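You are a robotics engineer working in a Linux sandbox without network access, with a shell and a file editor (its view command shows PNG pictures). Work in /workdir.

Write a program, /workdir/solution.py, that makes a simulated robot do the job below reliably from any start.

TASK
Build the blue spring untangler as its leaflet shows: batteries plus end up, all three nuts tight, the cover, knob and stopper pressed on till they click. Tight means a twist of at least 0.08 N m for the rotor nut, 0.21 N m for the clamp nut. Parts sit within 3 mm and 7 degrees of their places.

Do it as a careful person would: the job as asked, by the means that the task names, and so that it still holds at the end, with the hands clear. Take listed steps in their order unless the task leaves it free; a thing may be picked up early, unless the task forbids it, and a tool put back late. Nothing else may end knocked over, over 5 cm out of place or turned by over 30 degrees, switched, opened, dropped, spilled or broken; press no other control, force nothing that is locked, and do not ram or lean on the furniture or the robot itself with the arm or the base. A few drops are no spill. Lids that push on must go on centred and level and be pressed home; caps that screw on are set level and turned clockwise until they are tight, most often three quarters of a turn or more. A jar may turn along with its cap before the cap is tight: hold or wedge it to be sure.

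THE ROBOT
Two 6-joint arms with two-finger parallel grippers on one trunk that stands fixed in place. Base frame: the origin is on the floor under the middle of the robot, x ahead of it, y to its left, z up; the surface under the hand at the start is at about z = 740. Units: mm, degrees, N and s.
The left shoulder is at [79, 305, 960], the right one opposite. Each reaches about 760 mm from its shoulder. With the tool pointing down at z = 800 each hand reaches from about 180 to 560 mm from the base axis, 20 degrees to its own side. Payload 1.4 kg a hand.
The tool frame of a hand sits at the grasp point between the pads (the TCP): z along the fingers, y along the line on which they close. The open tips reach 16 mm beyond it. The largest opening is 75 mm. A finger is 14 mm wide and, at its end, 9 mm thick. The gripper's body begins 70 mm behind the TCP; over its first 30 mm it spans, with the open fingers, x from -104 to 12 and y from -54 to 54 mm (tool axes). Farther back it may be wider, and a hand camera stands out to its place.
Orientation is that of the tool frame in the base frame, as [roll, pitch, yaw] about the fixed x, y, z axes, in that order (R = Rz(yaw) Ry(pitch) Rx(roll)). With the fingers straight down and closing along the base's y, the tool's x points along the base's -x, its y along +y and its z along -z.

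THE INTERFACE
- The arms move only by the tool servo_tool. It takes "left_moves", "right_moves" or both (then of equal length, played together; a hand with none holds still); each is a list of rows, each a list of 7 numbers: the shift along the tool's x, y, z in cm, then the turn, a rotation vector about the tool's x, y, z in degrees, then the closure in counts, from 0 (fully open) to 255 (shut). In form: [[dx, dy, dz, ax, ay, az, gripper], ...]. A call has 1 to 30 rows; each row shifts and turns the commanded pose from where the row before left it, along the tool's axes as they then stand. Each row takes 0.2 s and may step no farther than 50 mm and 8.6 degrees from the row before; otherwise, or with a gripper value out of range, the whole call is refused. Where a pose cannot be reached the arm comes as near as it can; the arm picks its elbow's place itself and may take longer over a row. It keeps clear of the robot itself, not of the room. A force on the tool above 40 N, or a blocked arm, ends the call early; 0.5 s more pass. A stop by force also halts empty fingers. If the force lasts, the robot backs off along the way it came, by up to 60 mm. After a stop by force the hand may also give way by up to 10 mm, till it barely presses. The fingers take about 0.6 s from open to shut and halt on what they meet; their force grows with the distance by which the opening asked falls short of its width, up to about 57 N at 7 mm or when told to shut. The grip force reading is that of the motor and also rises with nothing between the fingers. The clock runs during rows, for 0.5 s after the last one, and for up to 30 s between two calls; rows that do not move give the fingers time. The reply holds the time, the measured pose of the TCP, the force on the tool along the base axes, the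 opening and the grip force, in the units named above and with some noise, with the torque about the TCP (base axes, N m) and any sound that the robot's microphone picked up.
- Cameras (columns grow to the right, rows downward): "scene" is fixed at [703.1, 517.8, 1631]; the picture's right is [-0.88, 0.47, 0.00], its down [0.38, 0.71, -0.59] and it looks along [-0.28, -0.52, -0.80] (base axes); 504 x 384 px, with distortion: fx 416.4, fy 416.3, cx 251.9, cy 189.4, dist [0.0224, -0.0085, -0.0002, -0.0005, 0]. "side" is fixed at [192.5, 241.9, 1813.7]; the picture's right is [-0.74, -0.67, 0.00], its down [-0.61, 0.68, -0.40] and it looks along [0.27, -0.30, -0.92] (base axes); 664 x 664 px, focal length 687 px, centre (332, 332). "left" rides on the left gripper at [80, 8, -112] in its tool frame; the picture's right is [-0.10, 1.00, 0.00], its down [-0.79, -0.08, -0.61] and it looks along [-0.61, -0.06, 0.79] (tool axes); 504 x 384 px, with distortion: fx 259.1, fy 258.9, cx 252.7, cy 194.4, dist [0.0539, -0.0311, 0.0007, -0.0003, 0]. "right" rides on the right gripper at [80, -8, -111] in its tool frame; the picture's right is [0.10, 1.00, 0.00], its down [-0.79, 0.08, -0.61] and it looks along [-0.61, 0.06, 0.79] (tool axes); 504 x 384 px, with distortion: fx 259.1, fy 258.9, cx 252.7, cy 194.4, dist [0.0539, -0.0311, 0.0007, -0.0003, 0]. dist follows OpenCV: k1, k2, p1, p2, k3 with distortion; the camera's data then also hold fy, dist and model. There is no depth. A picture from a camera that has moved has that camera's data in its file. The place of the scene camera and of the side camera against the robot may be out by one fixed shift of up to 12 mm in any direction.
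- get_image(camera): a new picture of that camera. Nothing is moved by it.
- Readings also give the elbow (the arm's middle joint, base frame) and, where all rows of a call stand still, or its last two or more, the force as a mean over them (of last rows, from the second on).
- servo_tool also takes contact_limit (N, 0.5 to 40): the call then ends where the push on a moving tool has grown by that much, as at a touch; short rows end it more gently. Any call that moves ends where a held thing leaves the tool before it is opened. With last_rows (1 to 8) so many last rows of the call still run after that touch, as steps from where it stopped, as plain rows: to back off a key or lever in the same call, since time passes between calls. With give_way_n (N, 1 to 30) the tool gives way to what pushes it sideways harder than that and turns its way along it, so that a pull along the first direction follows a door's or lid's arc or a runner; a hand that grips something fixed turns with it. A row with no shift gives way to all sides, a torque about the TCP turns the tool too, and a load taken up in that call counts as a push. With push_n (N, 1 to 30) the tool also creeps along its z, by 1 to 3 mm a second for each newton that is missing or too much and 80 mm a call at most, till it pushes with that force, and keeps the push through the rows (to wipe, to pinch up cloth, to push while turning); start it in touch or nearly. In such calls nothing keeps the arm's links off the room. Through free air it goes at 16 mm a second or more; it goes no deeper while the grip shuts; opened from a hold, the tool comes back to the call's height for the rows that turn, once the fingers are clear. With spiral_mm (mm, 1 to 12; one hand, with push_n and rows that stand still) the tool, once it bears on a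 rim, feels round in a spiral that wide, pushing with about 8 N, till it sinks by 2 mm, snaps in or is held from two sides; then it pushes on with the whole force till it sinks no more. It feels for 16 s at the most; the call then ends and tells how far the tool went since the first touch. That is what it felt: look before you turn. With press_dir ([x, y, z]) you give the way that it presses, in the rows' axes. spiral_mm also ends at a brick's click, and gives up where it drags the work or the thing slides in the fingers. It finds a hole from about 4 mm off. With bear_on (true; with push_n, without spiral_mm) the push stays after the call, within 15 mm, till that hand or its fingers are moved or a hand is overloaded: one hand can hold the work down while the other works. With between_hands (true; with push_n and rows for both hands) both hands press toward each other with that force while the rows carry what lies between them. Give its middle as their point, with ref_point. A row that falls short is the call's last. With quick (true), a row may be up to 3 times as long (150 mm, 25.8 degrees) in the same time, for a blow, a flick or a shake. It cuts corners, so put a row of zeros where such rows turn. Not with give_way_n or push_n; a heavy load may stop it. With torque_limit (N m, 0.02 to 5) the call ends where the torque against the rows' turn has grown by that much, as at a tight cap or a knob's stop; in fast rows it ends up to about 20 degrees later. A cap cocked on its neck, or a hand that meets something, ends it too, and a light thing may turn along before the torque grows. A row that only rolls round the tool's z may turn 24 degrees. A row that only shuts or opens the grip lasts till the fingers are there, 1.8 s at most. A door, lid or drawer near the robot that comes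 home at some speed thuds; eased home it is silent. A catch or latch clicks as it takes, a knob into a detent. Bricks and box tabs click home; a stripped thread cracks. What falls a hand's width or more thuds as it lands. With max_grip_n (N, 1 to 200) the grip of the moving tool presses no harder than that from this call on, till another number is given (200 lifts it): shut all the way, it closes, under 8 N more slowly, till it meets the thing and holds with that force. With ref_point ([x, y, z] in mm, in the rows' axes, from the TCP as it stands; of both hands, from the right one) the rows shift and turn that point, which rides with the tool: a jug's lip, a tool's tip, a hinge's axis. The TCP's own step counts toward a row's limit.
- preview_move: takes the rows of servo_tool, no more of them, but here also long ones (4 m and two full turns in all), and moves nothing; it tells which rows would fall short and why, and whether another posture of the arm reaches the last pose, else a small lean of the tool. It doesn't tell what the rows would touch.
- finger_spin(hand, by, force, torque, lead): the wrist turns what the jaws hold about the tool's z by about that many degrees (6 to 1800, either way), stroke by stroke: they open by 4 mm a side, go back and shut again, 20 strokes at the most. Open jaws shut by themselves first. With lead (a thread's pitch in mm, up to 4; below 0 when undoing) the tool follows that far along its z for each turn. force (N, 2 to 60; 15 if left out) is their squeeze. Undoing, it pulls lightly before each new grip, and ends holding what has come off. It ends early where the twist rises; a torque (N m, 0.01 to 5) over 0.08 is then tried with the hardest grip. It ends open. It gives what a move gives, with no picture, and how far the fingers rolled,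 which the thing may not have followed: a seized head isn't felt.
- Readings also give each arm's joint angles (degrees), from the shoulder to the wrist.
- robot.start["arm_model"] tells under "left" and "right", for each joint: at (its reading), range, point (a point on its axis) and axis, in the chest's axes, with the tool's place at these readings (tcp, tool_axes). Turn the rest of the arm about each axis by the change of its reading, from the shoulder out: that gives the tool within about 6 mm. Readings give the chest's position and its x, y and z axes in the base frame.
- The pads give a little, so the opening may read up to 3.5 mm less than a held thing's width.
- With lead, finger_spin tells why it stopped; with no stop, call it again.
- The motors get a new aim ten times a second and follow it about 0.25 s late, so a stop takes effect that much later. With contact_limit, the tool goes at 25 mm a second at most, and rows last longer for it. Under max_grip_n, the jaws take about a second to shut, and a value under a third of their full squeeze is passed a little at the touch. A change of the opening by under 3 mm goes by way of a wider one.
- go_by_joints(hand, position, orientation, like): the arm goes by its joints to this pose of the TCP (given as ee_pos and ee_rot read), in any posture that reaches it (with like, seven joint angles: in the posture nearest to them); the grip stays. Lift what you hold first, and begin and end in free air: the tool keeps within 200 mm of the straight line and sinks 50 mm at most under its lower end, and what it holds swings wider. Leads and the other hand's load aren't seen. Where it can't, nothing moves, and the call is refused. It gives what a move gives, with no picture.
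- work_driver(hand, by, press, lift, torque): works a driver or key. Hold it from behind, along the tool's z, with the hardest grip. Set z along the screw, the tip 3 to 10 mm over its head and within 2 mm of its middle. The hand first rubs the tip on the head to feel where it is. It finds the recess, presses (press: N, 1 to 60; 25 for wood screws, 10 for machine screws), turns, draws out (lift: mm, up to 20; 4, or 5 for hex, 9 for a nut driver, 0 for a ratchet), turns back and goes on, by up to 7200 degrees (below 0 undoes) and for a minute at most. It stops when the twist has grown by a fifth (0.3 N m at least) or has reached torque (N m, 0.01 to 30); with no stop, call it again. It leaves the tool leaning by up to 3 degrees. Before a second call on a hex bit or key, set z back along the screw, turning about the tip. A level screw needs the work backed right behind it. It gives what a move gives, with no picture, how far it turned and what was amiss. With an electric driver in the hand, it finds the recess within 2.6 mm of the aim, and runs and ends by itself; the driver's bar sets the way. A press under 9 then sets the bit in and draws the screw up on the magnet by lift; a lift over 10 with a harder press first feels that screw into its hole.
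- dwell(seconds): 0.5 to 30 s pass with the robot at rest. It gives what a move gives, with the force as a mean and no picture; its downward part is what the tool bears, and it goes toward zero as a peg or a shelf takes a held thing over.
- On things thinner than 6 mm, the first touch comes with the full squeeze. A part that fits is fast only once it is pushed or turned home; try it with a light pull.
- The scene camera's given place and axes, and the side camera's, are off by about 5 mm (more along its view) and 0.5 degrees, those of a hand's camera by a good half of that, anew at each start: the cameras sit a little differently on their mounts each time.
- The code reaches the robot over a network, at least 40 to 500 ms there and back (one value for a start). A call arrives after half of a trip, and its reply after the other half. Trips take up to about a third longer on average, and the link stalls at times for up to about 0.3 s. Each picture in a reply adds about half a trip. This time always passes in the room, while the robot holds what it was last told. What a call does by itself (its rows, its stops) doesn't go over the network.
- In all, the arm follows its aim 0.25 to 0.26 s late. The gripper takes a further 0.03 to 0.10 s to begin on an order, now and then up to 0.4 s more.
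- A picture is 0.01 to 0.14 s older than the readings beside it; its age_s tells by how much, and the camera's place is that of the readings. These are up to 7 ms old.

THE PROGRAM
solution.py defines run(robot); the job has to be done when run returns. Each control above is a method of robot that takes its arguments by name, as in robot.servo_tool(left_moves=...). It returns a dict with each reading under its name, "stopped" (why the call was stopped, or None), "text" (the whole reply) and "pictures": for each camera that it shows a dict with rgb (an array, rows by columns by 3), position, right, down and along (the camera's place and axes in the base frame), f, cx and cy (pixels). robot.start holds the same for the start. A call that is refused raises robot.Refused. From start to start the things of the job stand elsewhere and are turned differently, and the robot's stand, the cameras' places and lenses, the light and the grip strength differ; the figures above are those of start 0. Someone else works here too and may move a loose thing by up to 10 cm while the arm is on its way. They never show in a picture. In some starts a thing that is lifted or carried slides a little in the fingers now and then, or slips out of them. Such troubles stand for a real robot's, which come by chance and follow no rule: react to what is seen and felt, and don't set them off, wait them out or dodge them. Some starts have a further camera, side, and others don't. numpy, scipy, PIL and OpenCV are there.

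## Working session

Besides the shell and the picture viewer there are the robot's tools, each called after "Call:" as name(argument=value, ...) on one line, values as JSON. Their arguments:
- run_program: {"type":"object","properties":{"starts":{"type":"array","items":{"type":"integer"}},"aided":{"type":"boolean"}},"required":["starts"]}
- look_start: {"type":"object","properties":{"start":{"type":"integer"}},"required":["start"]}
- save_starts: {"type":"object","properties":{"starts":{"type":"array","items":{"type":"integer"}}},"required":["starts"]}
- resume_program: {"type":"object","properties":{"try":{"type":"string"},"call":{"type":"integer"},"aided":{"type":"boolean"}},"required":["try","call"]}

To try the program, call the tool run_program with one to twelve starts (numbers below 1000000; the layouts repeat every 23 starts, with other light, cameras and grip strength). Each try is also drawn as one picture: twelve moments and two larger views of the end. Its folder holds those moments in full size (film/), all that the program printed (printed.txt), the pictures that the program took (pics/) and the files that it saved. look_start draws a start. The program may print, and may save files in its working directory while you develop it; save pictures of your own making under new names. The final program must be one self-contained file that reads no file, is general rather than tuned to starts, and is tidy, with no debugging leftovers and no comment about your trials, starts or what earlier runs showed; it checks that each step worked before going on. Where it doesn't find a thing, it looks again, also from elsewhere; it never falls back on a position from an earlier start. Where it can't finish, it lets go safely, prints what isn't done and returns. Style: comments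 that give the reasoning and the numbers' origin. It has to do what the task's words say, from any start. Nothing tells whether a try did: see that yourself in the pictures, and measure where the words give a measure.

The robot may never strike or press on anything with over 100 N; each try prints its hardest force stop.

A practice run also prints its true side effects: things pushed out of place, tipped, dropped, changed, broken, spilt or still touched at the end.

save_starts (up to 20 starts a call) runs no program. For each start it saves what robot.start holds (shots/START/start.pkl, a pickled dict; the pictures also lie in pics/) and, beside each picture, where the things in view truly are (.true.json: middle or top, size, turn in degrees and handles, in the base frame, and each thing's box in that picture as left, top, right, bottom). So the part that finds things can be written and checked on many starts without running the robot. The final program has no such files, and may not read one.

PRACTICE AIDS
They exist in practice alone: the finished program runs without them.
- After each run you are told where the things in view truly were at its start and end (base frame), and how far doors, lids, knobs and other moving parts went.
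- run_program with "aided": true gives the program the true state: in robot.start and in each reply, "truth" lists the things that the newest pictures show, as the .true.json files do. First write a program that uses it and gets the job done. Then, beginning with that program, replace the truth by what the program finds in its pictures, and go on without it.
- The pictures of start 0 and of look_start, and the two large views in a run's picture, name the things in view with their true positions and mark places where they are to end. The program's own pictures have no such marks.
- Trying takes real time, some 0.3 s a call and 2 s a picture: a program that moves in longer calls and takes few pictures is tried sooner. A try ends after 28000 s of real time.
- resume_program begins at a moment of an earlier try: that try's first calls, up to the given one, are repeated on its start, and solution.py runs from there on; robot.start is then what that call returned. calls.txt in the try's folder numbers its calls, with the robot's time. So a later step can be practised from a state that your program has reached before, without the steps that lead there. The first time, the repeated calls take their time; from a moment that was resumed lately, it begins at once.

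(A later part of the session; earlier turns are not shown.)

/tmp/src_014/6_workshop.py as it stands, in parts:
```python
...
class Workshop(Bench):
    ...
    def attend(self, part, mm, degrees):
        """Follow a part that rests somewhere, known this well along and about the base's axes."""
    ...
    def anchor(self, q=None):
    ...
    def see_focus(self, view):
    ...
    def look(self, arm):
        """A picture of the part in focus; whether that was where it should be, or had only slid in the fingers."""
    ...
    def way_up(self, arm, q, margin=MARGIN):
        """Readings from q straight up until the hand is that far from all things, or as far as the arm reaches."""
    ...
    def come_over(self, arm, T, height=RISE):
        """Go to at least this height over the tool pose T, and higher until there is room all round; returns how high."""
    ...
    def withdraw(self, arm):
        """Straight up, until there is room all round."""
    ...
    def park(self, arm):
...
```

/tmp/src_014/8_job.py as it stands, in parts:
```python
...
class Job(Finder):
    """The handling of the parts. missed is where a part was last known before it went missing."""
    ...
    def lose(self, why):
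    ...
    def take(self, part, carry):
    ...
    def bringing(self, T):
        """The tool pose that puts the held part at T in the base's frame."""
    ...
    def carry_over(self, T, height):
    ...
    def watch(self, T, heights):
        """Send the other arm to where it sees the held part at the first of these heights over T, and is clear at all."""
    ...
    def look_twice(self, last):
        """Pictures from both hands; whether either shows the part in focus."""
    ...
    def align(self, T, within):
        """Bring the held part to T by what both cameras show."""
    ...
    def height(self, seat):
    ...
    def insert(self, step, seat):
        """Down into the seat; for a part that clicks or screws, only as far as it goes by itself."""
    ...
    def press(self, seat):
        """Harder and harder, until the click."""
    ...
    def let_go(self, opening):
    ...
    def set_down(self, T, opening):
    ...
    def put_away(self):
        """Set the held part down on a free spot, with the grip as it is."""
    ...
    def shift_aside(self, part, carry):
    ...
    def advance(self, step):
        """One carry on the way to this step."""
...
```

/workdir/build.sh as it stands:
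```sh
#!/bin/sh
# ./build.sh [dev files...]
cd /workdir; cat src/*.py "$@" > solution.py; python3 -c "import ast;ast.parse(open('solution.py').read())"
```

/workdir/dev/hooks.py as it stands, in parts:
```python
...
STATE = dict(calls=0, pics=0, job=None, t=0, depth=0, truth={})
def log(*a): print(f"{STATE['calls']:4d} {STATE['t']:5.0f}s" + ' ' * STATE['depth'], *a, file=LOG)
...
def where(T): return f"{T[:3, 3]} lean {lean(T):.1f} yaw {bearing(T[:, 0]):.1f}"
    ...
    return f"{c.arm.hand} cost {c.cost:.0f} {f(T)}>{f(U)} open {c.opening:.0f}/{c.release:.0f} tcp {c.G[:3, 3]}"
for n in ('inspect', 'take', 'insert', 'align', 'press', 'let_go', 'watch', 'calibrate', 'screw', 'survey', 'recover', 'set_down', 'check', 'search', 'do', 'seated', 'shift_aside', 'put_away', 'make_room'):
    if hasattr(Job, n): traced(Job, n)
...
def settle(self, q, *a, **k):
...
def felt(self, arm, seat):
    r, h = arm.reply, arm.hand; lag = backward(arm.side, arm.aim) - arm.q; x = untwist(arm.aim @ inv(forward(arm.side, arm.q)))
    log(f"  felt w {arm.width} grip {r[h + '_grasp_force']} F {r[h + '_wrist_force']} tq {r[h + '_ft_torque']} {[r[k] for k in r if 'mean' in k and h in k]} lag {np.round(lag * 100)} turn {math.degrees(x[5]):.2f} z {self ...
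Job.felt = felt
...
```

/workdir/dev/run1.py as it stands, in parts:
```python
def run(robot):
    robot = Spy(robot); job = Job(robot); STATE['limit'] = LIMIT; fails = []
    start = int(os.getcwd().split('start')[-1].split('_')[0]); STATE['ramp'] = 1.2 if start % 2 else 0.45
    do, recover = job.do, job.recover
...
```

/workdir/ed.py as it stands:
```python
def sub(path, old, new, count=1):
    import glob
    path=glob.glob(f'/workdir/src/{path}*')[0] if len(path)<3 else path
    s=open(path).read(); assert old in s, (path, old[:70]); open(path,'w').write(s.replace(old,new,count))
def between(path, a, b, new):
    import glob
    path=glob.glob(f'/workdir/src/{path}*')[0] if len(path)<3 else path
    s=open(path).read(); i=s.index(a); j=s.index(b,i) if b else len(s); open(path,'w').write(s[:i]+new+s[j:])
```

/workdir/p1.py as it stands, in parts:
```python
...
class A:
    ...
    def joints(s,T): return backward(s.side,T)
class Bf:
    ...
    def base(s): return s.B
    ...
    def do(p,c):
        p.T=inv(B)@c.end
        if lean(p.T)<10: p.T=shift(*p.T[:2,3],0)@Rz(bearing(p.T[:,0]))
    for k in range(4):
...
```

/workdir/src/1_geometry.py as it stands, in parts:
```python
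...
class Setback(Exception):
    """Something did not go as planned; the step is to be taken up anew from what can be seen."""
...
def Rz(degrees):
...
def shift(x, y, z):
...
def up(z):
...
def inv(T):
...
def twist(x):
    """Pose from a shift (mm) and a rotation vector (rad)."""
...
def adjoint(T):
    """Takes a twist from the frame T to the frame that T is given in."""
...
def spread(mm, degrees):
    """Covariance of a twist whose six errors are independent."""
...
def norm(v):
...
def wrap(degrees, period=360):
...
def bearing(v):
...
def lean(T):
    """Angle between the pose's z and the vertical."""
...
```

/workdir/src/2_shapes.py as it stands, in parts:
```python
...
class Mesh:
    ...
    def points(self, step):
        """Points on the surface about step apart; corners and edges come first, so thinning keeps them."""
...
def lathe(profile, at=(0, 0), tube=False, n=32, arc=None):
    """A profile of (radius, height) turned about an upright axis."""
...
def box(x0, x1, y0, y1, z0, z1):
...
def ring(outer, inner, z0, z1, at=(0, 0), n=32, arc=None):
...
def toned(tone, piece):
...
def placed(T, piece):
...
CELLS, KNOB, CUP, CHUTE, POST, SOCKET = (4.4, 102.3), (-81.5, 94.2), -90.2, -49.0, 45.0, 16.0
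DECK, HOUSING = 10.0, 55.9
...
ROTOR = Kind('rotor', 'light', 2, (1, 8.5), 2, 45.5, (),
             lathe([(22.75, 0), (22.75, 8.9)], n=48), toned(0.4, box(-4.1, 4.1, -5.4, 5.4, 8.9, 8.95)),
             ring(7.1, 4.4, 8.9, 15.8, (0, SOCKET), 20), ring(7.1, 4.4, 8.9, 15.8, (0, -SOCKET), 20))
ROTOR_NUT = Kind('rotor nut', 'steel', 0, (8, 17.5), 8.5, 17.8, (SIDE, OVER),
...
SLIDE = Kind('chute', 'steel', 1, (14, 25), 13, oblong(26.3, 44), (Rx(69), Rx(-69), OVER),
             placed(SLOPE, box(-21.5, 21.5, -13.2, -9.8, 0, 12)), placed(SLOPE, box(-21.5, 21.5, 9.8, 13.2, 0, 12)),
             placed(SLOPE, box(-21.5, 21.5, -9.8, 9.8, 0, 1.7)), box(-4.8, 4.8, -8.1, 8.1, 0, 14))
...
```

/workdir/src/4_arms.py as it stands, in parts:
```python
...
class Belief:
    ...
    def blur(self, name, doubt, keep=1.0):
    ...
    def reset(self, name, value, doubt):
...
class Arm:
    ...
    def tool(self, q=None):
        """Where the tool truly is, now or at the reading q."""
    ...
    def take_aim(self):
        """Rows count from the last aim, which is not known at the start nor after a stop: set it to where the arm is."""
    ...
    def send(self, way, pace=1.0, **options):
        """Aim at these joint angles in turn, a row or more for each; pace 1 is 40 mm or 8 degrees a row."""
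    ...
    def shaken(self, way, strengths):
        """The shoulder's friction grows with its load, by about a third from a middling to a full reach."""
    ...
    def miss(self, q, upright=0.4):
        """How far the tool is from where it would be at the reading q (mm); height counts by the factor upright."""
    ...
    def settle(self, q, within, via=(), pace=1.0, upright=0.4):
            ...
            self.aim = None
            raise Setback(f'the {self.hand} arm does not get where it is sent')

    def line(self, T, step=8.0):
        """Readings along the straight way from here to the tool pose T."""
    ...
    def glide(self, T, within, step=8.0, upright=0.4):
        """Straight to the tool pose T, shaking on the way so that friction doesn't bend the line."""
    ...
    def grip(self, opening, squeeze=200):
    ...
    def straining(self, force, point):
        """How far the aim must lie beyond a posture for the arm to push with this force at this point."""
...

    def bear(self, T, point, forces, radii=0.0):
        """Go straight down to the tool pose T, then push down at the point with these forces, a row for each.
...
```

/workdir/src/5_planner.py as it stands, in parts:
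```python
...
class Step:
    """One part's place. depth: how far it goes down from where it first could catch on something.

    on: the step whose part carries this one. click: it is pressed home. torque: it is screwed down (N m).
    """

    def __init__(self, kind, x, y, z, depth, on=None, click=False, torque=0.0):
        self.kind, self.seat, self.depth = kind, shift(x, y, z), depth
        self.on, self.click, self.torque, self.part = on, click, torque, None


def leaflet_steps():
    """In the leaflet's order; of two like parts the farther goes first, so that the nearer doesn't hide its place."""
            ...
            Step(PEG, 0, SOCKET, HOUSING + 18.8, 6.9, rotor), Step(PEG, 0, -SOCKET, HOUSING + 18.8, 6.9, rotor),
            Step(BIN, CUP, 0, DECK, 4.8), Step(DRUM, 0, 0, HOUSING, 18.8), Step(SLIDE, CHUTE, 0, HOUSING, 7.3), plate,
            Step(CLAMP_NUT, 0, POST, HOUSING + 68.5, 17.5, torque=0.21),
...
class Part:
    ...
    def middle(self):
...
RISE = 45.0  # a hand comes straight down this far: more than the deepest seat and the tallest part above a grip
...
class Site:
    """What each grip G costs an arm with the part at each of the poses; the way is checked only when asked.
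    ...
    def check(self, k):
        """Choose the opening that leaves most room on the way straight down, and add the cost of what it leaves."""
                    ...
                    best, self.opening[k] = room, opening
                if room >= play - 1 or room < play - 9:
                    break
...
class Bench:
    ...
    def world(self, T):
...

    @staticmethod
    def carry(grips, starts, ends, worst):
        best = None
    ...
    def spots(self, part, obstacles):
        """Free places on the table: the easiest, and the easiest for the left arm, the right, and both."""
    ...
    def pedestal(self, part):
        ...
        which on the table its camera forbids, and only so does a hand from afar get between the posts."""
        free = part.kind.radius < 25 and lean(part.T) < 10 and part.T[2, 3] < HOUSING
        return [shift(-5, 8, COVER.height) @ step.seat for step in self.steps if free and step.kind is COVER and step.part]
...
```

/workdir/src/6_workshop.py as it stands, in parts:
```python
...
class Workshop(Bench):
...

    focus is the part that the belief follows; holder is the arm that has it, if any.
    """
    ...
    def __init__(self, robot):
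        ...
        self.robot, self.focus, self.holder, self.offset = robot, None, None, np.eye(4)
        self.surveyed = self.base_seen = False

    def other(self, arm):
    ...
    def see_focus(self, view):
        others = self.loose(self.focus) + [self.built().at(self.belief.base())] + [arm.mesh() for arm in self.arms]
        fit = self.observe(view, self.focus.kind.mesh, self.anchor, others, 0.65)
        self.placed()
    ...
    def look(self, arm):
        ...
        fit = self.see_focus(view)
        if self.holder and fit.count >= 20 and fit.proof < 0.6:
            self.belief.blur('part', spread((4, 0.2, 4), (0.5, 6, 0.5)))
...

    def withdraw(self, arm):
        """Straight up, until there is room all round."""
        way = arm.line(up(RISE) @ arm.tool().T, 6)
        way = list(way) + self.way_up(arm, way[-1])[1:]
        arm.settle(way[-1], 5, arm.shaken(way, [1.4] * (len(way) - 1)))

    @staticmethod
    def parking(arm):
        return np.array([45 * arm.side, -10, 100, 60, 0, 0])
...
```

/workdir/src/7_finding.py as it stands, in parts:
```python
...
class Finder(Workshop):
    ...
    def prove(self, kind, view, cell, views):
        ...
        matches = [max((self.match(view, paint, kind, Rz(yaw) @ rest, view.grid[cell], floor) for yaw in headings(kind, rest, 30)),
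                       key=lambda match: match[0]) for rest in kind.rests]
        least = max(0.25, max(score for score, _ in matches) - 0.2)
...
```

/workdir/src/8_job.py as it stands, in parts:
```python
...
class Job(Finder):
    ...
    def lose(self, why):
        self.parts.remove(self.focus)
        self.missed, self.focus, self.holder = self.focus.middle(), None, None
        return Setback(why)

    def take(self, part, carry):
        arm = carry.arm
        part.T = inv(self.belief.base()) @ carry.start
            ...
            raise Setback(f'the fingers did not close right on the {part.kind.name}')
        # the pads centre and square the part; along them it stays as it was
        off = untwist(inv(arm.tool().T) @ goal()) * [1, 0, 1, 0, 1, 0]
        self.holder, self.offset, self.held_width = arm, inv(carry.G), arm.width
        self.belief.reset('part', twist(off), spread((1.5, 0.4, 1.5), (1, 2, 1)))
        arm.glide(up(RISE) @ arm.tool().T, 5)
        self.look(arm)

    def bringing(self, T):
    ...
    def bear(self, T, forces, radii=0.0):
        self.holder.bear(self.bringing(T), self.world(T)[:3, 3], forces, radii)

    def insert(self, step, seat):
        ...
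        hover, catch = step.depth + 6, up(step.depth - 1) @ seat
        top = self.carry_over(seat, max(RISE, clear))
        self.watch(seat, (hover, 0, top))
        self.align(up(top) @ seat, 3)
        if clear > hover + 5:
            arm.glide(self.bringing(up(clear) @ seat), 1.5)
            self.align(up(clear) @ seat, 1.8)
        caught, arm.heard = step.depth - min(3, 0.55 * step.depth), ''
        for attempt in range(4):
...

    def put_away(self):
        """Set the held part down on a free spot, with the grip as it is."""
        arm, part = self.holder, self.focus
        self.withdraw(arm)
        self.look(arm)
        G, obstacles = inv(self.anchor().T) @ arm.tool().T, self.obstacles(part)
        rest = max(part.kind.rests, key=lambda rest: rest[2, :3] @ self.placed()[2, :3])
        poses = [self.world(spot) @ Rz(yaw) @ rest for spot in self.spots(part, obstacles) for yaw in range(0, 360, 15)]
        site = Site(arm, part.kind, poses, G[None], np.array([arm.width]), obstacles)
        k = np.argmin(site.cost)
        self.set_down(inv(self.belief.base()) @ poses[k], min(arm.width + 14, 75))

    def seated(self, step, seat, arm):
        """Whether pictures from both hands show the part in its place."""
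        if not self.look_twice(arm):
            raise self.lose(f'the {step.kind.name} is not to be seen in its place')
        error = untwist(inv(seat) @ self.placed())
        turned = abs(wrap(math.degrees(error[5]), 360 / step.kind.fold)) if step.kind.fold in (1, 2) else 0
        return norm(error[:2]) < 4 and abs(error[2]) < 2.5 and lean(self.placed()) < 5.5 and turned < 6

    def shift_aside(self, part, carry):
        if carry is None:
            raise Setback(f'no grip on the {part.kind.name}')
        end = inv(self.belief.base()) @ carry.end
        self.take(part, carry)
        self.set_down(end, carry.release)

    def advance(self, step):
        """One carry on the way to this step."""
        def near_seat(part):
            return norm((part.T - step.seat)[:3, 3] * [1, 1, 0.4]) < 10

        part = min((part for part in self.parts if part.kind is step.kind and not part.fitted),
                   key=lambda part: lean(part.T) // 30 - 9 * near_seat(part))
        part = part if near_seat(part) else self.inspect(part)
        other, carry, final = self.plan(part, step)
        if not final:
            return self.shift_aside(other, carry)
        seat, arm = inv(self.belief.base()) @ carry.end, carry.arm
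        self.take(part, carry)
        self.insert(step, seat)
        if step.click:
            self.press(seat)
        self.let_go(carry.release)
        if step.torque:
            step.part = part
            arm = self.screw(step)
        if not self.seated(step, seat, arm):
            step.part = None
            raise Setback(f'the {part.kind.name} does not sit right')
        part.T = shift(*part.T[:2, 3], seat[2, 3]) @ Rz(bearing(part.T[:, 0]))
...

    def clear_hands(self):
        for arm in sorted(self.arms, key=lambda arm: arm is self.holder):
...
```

```bash
cd /workdir && rm -rf /tmp/src_015 && cp -r src /tmp/src_015 && cat > e.py <<'E'
from ed import *
sub('5', "if room >= play - 1 or room < play - 9:", "if room >= play - 1 or room + play < 2.5:")
sub('2', """             lathe([(22.75, 0), (22.75, 8.9)], n=48), toned(0.4, box(-4.1, 4.1, -5.4, 5.4, 8.9, 8.95)),
             ring(7.1, 4.4, 8.9, 15.8, (0, SOCKET), 20), ring(7.1, 4.4, 8.9, 15.8, (0, -SOCKET), 20))""",
"""             toned(0, lathe([(22.75, 0), (22.75, 8.9)], n=48)), box(-4.1, 4.1, -5.4, 5.4, 8.9, 8.95),
             *[toned(0, ring(7.1, 4.4, 8.9, 15.8, (0, y), 20)) for y in (SOCKET, -SOCKET)])""")
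sub('6', "self.anchor, others, 0.65)", "self.anchor, others, 0.55)")
sub('6', "if self.holder and fit.count >= 20 and fit.proof < 0.6:", "if self.holder and fit.count >= 20 and fit.proof < 0.55:")
between('6', "    def withdraw(self, arm):", "    @staticmethod\n    def parking", '''    def withdraw(self, arm):
        """Straight up, until there is room all round, or as far as the arm reaches."""
        way = arm.joints(np.array([up(z) @ arm.tool().T for z in np.linspace(0, RISE, 9)]))
        way = [arm.q] + list(way[np.isfinite(way).all(1)][1:])
        way += self.way_up(arm, way[-1])[1:]
        arm.settle(way[-1], 5, arm.shaken(way[1:], [1.4] * (len(way) - 2)))

''')
# chute
sub('5', '''    on: the step whose part carries this one. click: it is pressed home. torque: it is screwed down (N m).
    """

    def __init__(self, kind, x, y, z, depth, on=None, click=False, torque=0.0):
        self.kind, self.seat, self.depth = kind, shift(x, y, z), depth
        self.on, self.click, self.torque, self.part = on, click, torque, None
''', '''    on: the step whose part carries this one. click: it is pressed home. torque: it is screwed down (N m).
    beside: it comes down this far beside its seat (along x), where it would graze a taller part.
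    part is what has been let go in the seat, and tight whether that has been tightened.
    """

    def __init__(self, kind, x, y, z, depth, on=None, click=False, torque=0.0, beside=0.0):
        self.kind, self.seat, self.depth, self.beside = kind, shift(x, y, z), depth, beside
        self.on, self.click, self.torque, self.part, self.tight = on, click, torque, None, not torque
''')
sub('5', "Step(SLIDE, CHUTE, 0, HOUSING, 7.3), plate,", "Step(SLIDE, CHUTE, 0, HOUSING, 7.3, beside=-4), plate,")
# finder: upside down only after a fall
sub('7', "                       key=lambda match: match[0]) for rest in kind.rests]", "                       key=lambda match: match[0]) for rest in kind.rests if lean(rest) < 150 or kind in self.fallen]")
sub('6', "        self.surveyed = self.base_seen = False\n", "        self.surveyed, self.base_seen, self.fallen = False, False, []\n")
sub('6', "focus is the part that the belief follows; holder is the arm that has it, if any.", "focus is the part that the belief follows; holder is the arm that has it, if any. fallen lists the kinds of\n    which one has been dropped: only such a part is ever taken to lie upside down.")
# bear with wiggle
between('4', "    def bear(self, T, point, forces, radii=0.0):", None, '''    def bear(self, T, point, forces, radii=0.0, wiggle=0.0):
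        """Go straight down to the tool pose T, then push down at the point with these forces, a row for each.

        Meanwhile the aim circles at these radii, and turns to and fro about the point by wiggle degrees for
        each mm of them. An aim that simply lay deeper would push the part outward as well.
        """
        turn, radii = np.arange(len(forces)) * 0.75, radii * np.ones(len(forces))
        round_ = self.joints(np.array([shift(*point + [r * math.cos(a), r * math.sin(a), 0]) @ Rz(wiggle * r * math.sin(0.6 * a))
                                       @ shift(*-point) @ T for r, a in zip(radii, turn)]))
        way = np.vstack([self.line(T, 4), round_ + np.outer(forces, self.straining([0, 0, -1], point))])
        if not np.isfinite(way).all():
            raise Setback('out of reach')
        self.send(self.shaken(way + self.sag, [1.4] * (len(way) - 1) + [0]), 0.9)
''')
sub('8', """        self.holder.bear(self.bringing(T), self.world(T)[:3, 3], forces, radii)""",
"""        self.holder.bear(self.bringing(T), self.world(T)[:3, 3], forces, radii, 1.5 * (self.focus.kind.fold > 0))""")
sub('8', """        self.belief.reset('part', twist(off), spread((1.5, 0.4, 1.5), (1, 2, 1)))
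""", """        self.belief.reset('part', twist(off), spread((1.5, 0.4, 1.5), (1, 2, 1)))
        if part.kind.fold and len(part.kind.widths) > 6:
            self.belief.blur('part', adjoint(self.offset) @ spread(0, (0, 0, 4)) @ adjoint(self.offset).T)
""")
sub('8', "        # the pads centre and square the part; along them it stays as it was\n", "        # the pads centre and square the part; along them it stays as it was, and a round one may roll between them\n")
sub('8', """        top = self.carry_over(seat, max(RISE, clear))
        self.watch(seat, (hover, 0, top))
        self.align(up(top) @ seat, 3)
        if clear > hover + 5:
            arm.glide(self.bringing(up(clear) @ seat), 1.5)
            self.align(up(clear) @ seat, 1.8)
""", """        beside = shift(step.beside, 0, 0) @ seat
        top = self.carry_over(beside, max(RISE, clear))
        self.watch(seat, (hover, 0, top))
        self.align(up(top) @ beside, 3)
        if clear > hover + 5:
            arm.glide(self.bringing(up(clear) @ beside), 1.5)
            self.align(up(clear) @ beside, 1.8)
        if step.beside:
            arm.glide(self.bringing(up(hover) @ beside), 1.5, 6)
""")
between('8', "    def put_away(self):", "    def shift_aside", '''    def put_away(self):
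        """Set the held part down on a free spot, with the grip as it is."""
        arm, part = self.holder, self.focus
        self.withdraw(arm)
        self.look(arm)
        G, obstacles = inv(self.anchor().T) @ arm.tool().T, self.obstacles(part)
        rest = max(part.kind.rests, key=lambda rest: rest[2, :3] @ self.placed()[2, :3])
        poses = [self.world(spot) @ Rz(yaw) @ rest
                 for spot in self.spots(part, obstacles) + self.pedestal(part) for yaw in range(0, 360, 15)]
        site = Site(arm, part.kind, poses, G[None], np.array([self.held_width + 1]), obstacles)
        while np.isnan(site.opening[np.argmin(site.cost)]):
            site.check(np.argmin(site.cost))
        k = np.argmin(site.cost)
        if np.isinf(site.cost[k]):
            raise Setback(f'no place to put the {part.kind.name}')
        self.set_down(inv(self.belief.base()) @ poses[k], site.opening[k])

    def find_in_seat(self, part, arm):
        """Make out a part that was let go in its seat: from where the hands are, else from two other sides."""
        if arm and self.look_twice(arm):
            return
        self.attend(part, (1.5, 1.5, 3), np.array([3, 3, 4]))
        views, seen = [], False
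        for elevations in ((50, 35), (30, 45)):
            views.append(self.visit(part.points()[::12], elevations, (170, 220, 280, 340), views))
            seen = self.see_focus(views[-1]).good or seen
        if not seen:
            raise self.lose(f'the {part.kind.name} is not to be seen in its place')

    def confirm(self, step, arm=None):
        """Finish a step whose part has been let go in its seat; what sits wrong counts as a loose part again."""
        part, seat, fold = step.part, self.seat(step), step.kind.fold
        for _ in range(2):
            self.find_in_seat(part, arm)
            x, y, z = (part.T - seat)[:3, 3]
            turned = abs(wrap(bearing(part.T[:, 0]) - bearing(seat[:, 0]), 360 / fold)) if fold else 0
            if math.hypot(x, y) > 4 or abs(z) > (2.5 if step.tight else step.depth) or lean(part.T) > 5.5 or turned > 6:
                step.part, step.tight = None, not step.torque
                raise Setback(f'the {part.kind.name} does not sit right')
            if step.tight:
                break
            arm = self.screw(step)
        part.T = shift(*part.T[:2, 3], seat[2, 3]) @ Rz(bearing(part.T[:, 0]))
        part.fitted, self.focus = True, None

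''')
between('8', "    def advance(self, step):", "    def clear_hands", '''    def advance(self, step):
        """One carry on the way to this step."""
        def near_seat(part):
            return norm((part.T - step.seat)[:3, 3] * [1, 1, 0.4]) < 10

        if step.part:
            return self.confirm(step)
        part = min((part for part in self.parts if part.kind is step.kind and not part.fitted),
                   key=lambda part: lean(part.T) // 30 - 9 * near_seat(part))
        part = part if near_seat(part) else self.inspect(part)
        other, carry, final = self.plan(part, step)
        if not final:
            return self.shift_aside(other, carry)
        seat = inv(self.belief.base()) @ carry.end
        self.take(part, carry)
        self.insert(step, seat)
        if step.click:
            self.press(seat)
        step.part = part
        self.let_go(carry.release)
        self.confirm(step, carry.arm)

''')
sub('8', """        self.parts.remove(self.focus)
        self.missed, self.focus, self.holder = self.focus.middle(), None, None
""", """        self.parts.remove(self.focus)
        self.fallen += [self.focus.kind] * bool(self.holder)
        for step in self.steps:
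            step.part = None if step.part is self.focus else step.part
        self.missed, self.focus, self.holder = self.focus.middle(), None, None
""")
sub('5', "free = part.kind.radius < 25 and lean(part.T) < 10 and part.T[2, 3] < HOUSING", "free = part.kind.radius < 25 and lean(part.T) < 10 and norm(part.T[:2, 3] - CELLS) > 20")
sub('4', "raise Setback(f'the {self.hand} arm does not get where it is sent')", "raise Setback(f'the {self.hand} arm stays {self.miss(q):.0f} mm from where it is sent')")
E
python3 e.py && cat > dev/screw1.py <<'E'

def screw(self, step):
    arm, G, opening, first, last = self.wrench(step)
    part, seat = step.part, self.seat(step)
    log('wrench', arm.hand, first, last, opening, G[:3, 3], round(math.degrees(math.asin(G[2, 0]))))
    turns = np.linspace(first, last, (first - last) // 5 + 1)
    def spot(): return self.world(shift(*self.placed()[:3, 3]))
    def way(t=turns): return arm.joints(spot() @ Rz(t) @ G)
    def push(n): return arm.sag + arm.straining([0, 0, -n], self.anchor().T[:3, 3])
    def again(t=turns):
        arm.grip(opening)
        self.attend(part, (0.4, 0.4, 1), np.array([1, 1, 1]))
        self.belief.blur('base', spread((0.5, 0.5, 0), (0, 0, 0.6)))
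        back = way(t)[::-1]
        arm.settle(back[-1], 2, arm.shaken(back, [1.4] * (len(back) - 1)), upright=0.9)
        self.look(arm)
        log('  room', where(self.room))
        if arm.miss(way(t)[0], 0.9) > 1.8: arm.glide(spot() @ Rz(t[0]) @ G, 1.5, upright=0.9)
    def tq(): return arm.reply[arm.hand + '_ft_torque'][2]
    def ramp(squeeze, n, by, press, limit):
        log('RAMP', squeeze, press)
        arm.grip(0, squeeze); t = first - np.arange(n) * by; w = way(t); t0 = None; arm.heard = ''
        for k, q in enumerate(w):
            arm.send(arm.shaken([q + push(press)] * 5, (1.5, 1.4, 1.2, 1.05, 0))); self.felt(arm, seat)
            t0 = tq() if t0 is None else t0
            if 'crack' in arm.heard or abs(tq() - t0) > limit: break
        arm.send([arm.q]); again(t[:k + 1])
    self.park(self.other(arm))
    self.attend(part, (0.7, 0.7, 1), np.array([1, 1, 1]))
    arm.opening, arm.sag = opening, np.zeros(6)
    self.come_over(arm, spot() @ Rz(first) @ G)
    if not self.look(arm): raise self.lose('nut gone')
    arm.glide(spot() @ Rz(first) @ G, 1.5, upright=0.9)
    heights = []; lag = max(2, round(240 / (first - last)))
    ramp(30, 5, 2, STATE['press'], 9)
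    for stroke in range(60):
        arm.grip(0, 8)
        w = way(); lead = np.abs(arm.STICK) * np.tanh(np.diff(w, axis=0) / 0.1)
        rows = list(w[1:] + push(1.5) + lead * 0.8)
        half = len(rows) // 2
        for piece in (rows[:half], rows[half:]):
            arm.send(piece + [piece[-1]]); self.felt(arm, seat)
        again()
        heights.append(self.height(seat))
        if len(heights) >= 2 * lag and heights[-1] < 2.5 and np.mean(heights[-2 * lag:-lag]) - np.mean(heights[-lag:]) < 0.2: break
    ramp(200, 18, 1.5, STATE['press'], STATE['ramp'])
    for squeeze in (8, 15, 25): ramp(squeeze, 6, 2.5, STATE['press'], STATE['ramp'])
    log('LIMIT')
    arm.grip(0, 200); t = first - np.arange(25) * 0.6; w = way(t); arm.send([w[0] + push(STATE['press'])] * 2); self.felt(arm, seat)
    try: arm.send(list(w + push(STATE['press']))[1:], torque_limit=step.torque)
    except Setback: pass
    log('turned', bearing(-arm.tool().T[:, 0]) - first)
    arm.take_aim(); arm.grip(opening)
    step.tight = True
    self.attend(part, (0.5, 0.5, 1), np.array([1, 1, 1]))
    self.belief.blur('base', spread((1, 1, 0), (0, 0, 1)))
    self.withdraw(arm)
    return arm
Job.screw = screw
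E
sed -i "s/'seated', /'confirm', /" dev/hooks.py
python3 - <<'E'
from ed import *
sub('/workdir/dev/hooks.py', '''f"  felt w {arm.width} grip {r[h + '_grasp_force']} F {r[h + '_wrist_force']} tq {r[h + '_ft_torque']} {[r[k] for k in r if 'mean' in k and h in k]} lag {np.round(lag * 100)} turn {math.degrees(x[5]):.2f} z {self.height(seat):.1f}")''',
'''f"  felt w {arm.width} grip {r[h + '_grasp_force']} F {r[h + '_wrist_force']} tq {r[h + '_ft_torque']} lag {np.round(lag * 100).astype(int)} turn {math.degrees(x[5]):.2f} at {bearing(arm.tool().T[:, 1]) - 90:.1f} z {self.height(seat):.1f}")''')
E
cat > /tmp/p.sh <<'E'
cd /workdir; (timeout 560 python3 p1.py 0 1 3 5 12 17 > /tmp/pa.txt 2>&1 &) ; timeout 560 python3 p1.py 2 4 10 14 16 21 > /tmp/pb.txt 2>&1; sleep 1; cat /tmp/pa.txt /tmp/pb.txt
E
sh /tmp/p.sh
```

```text
0 [ 535.4 -145.5] 19s spacer: R 13 43/49>0/49; rotor: L 2 -2/10>-70/10 | R 3 60/20>80/20
1 [585.4 -95.5] 79s battery cover: L 2 -9/30>40/30 | R 8 40/52>0/52; rotor: L 6 -7/40>-0/40 | NONE at [ -0.6 110.3] r=597; peg: NONE at [77.6 27.5] r=646; chute: R 2 -94/30>90/30 | R 3 0/35>0/35
2 [ 535.4 -145.5] 25s battery cover: L 1 5/30>-20/30 | L 8 -20/52>0/52; rotor: L 3 -5/25>-50/25 | R 3 40/20>80/20
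4 [535.4  54.5] 19s drum: R 1 -90/5>120/5 | L 1 -60/30>-60/30
10 [535.4 -95.5] 29s rotor: L 2 -86/10>-50/10 | R 3 50/20>70/20; drum: R 2 -19/35>100/35 | R 1 -40/25>60/25; hopper: R 14 -28/8>-90/-60
14 [535.4 254.5] 66s early spacer L 8 -66/43>-51/43; rotor: L 6 32/43>-50/43 | L 2 -60/10>-60/10; chute: L 6 -30/41>-105/41 | R 4 75/31>110/-31 | L 2 20/30>0/30; plate: R 7 24/49>-10/49 | L 2 20/20>-60/20
16 [535.4  54.5] 23s battery cover: L 0 71/10>40/10 | L 8 40/52>-0/52; drum: R 6 28/58>70/58 | L 2 -120/30>-60/30
21 [535.4 -45.5] 25s battery cover: L 0 32/5>40/5 | L 8 40/52>-0/52; rotor: L 2 -107/5>30/5 | R 7 50/20>70/20; chute: R 1 -49/5>130/5 | R 2 40/30>0/30; plate: hopper R 1 5/20>50/20 | R 3 -24/30>50/30
```

```bash
cd /workdir && cat /tmp/pa.txt; sed -i 's/p.T=shift(\*p.T\[:2,3\],0)@Rz/p.T=shift(*p.T[:3,3])@Rz/' p1.py && cat > dev/cfg.py <<'E'

LIMIT, FAILS = 1500, 3
def WHICH(start): return (3, 4, 5, 6, 7, 8, 10) if start in (62, 73) else (4, 5, 6, 7, 8, 10) if start in (64, 69, 71, 77) else (10, 12, 13, 15, 16, 14, 11, 9)
E
python3 - <<'E'
from ed import *
sub('/workdir/dev/run1.py', "STATE['ramp'] = 1.2 if start % 2 else 0.45", "STATE['ramp'] = 1.2 if start % 2 else 0.5; STATE['press'] = 8 if start % 4 < 2 else 1.5")
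E
./build.sh dev/hooks.py dev/screw1.py dev/cfg.py dev/run1.py && python3 -m pyflakes solution.py 2>/dev/null | head
```

```text
0 [ 535.4 -145.5] 19s spacer: R 13 43/49>0/49; rotor: L 2 -2/10>-70/10 | R 3 60/20>80/20
1 [585.4 -95.5] 79s battery cover: L 2 -9/30>40/30 | R 8 40/52>0/52; rotor: L 6 -7/40>-0/40 | NONE at [ -0.6 110.3] r=597; peg: NONE at [77.6 27.5] r=646; chute: R 2 -94/30>90/30 | R 3 0/35>0/35
3 [535.4   4.5] 132s battery cover: L 4 52/30>0/30 | L 8 0/52>0/52; rotor: L 3 25/20>-0/20 | NONE at [ -0.6 110.3] r=510; clamp nut: NONE at [ 90.6 -13.5] r=636
```

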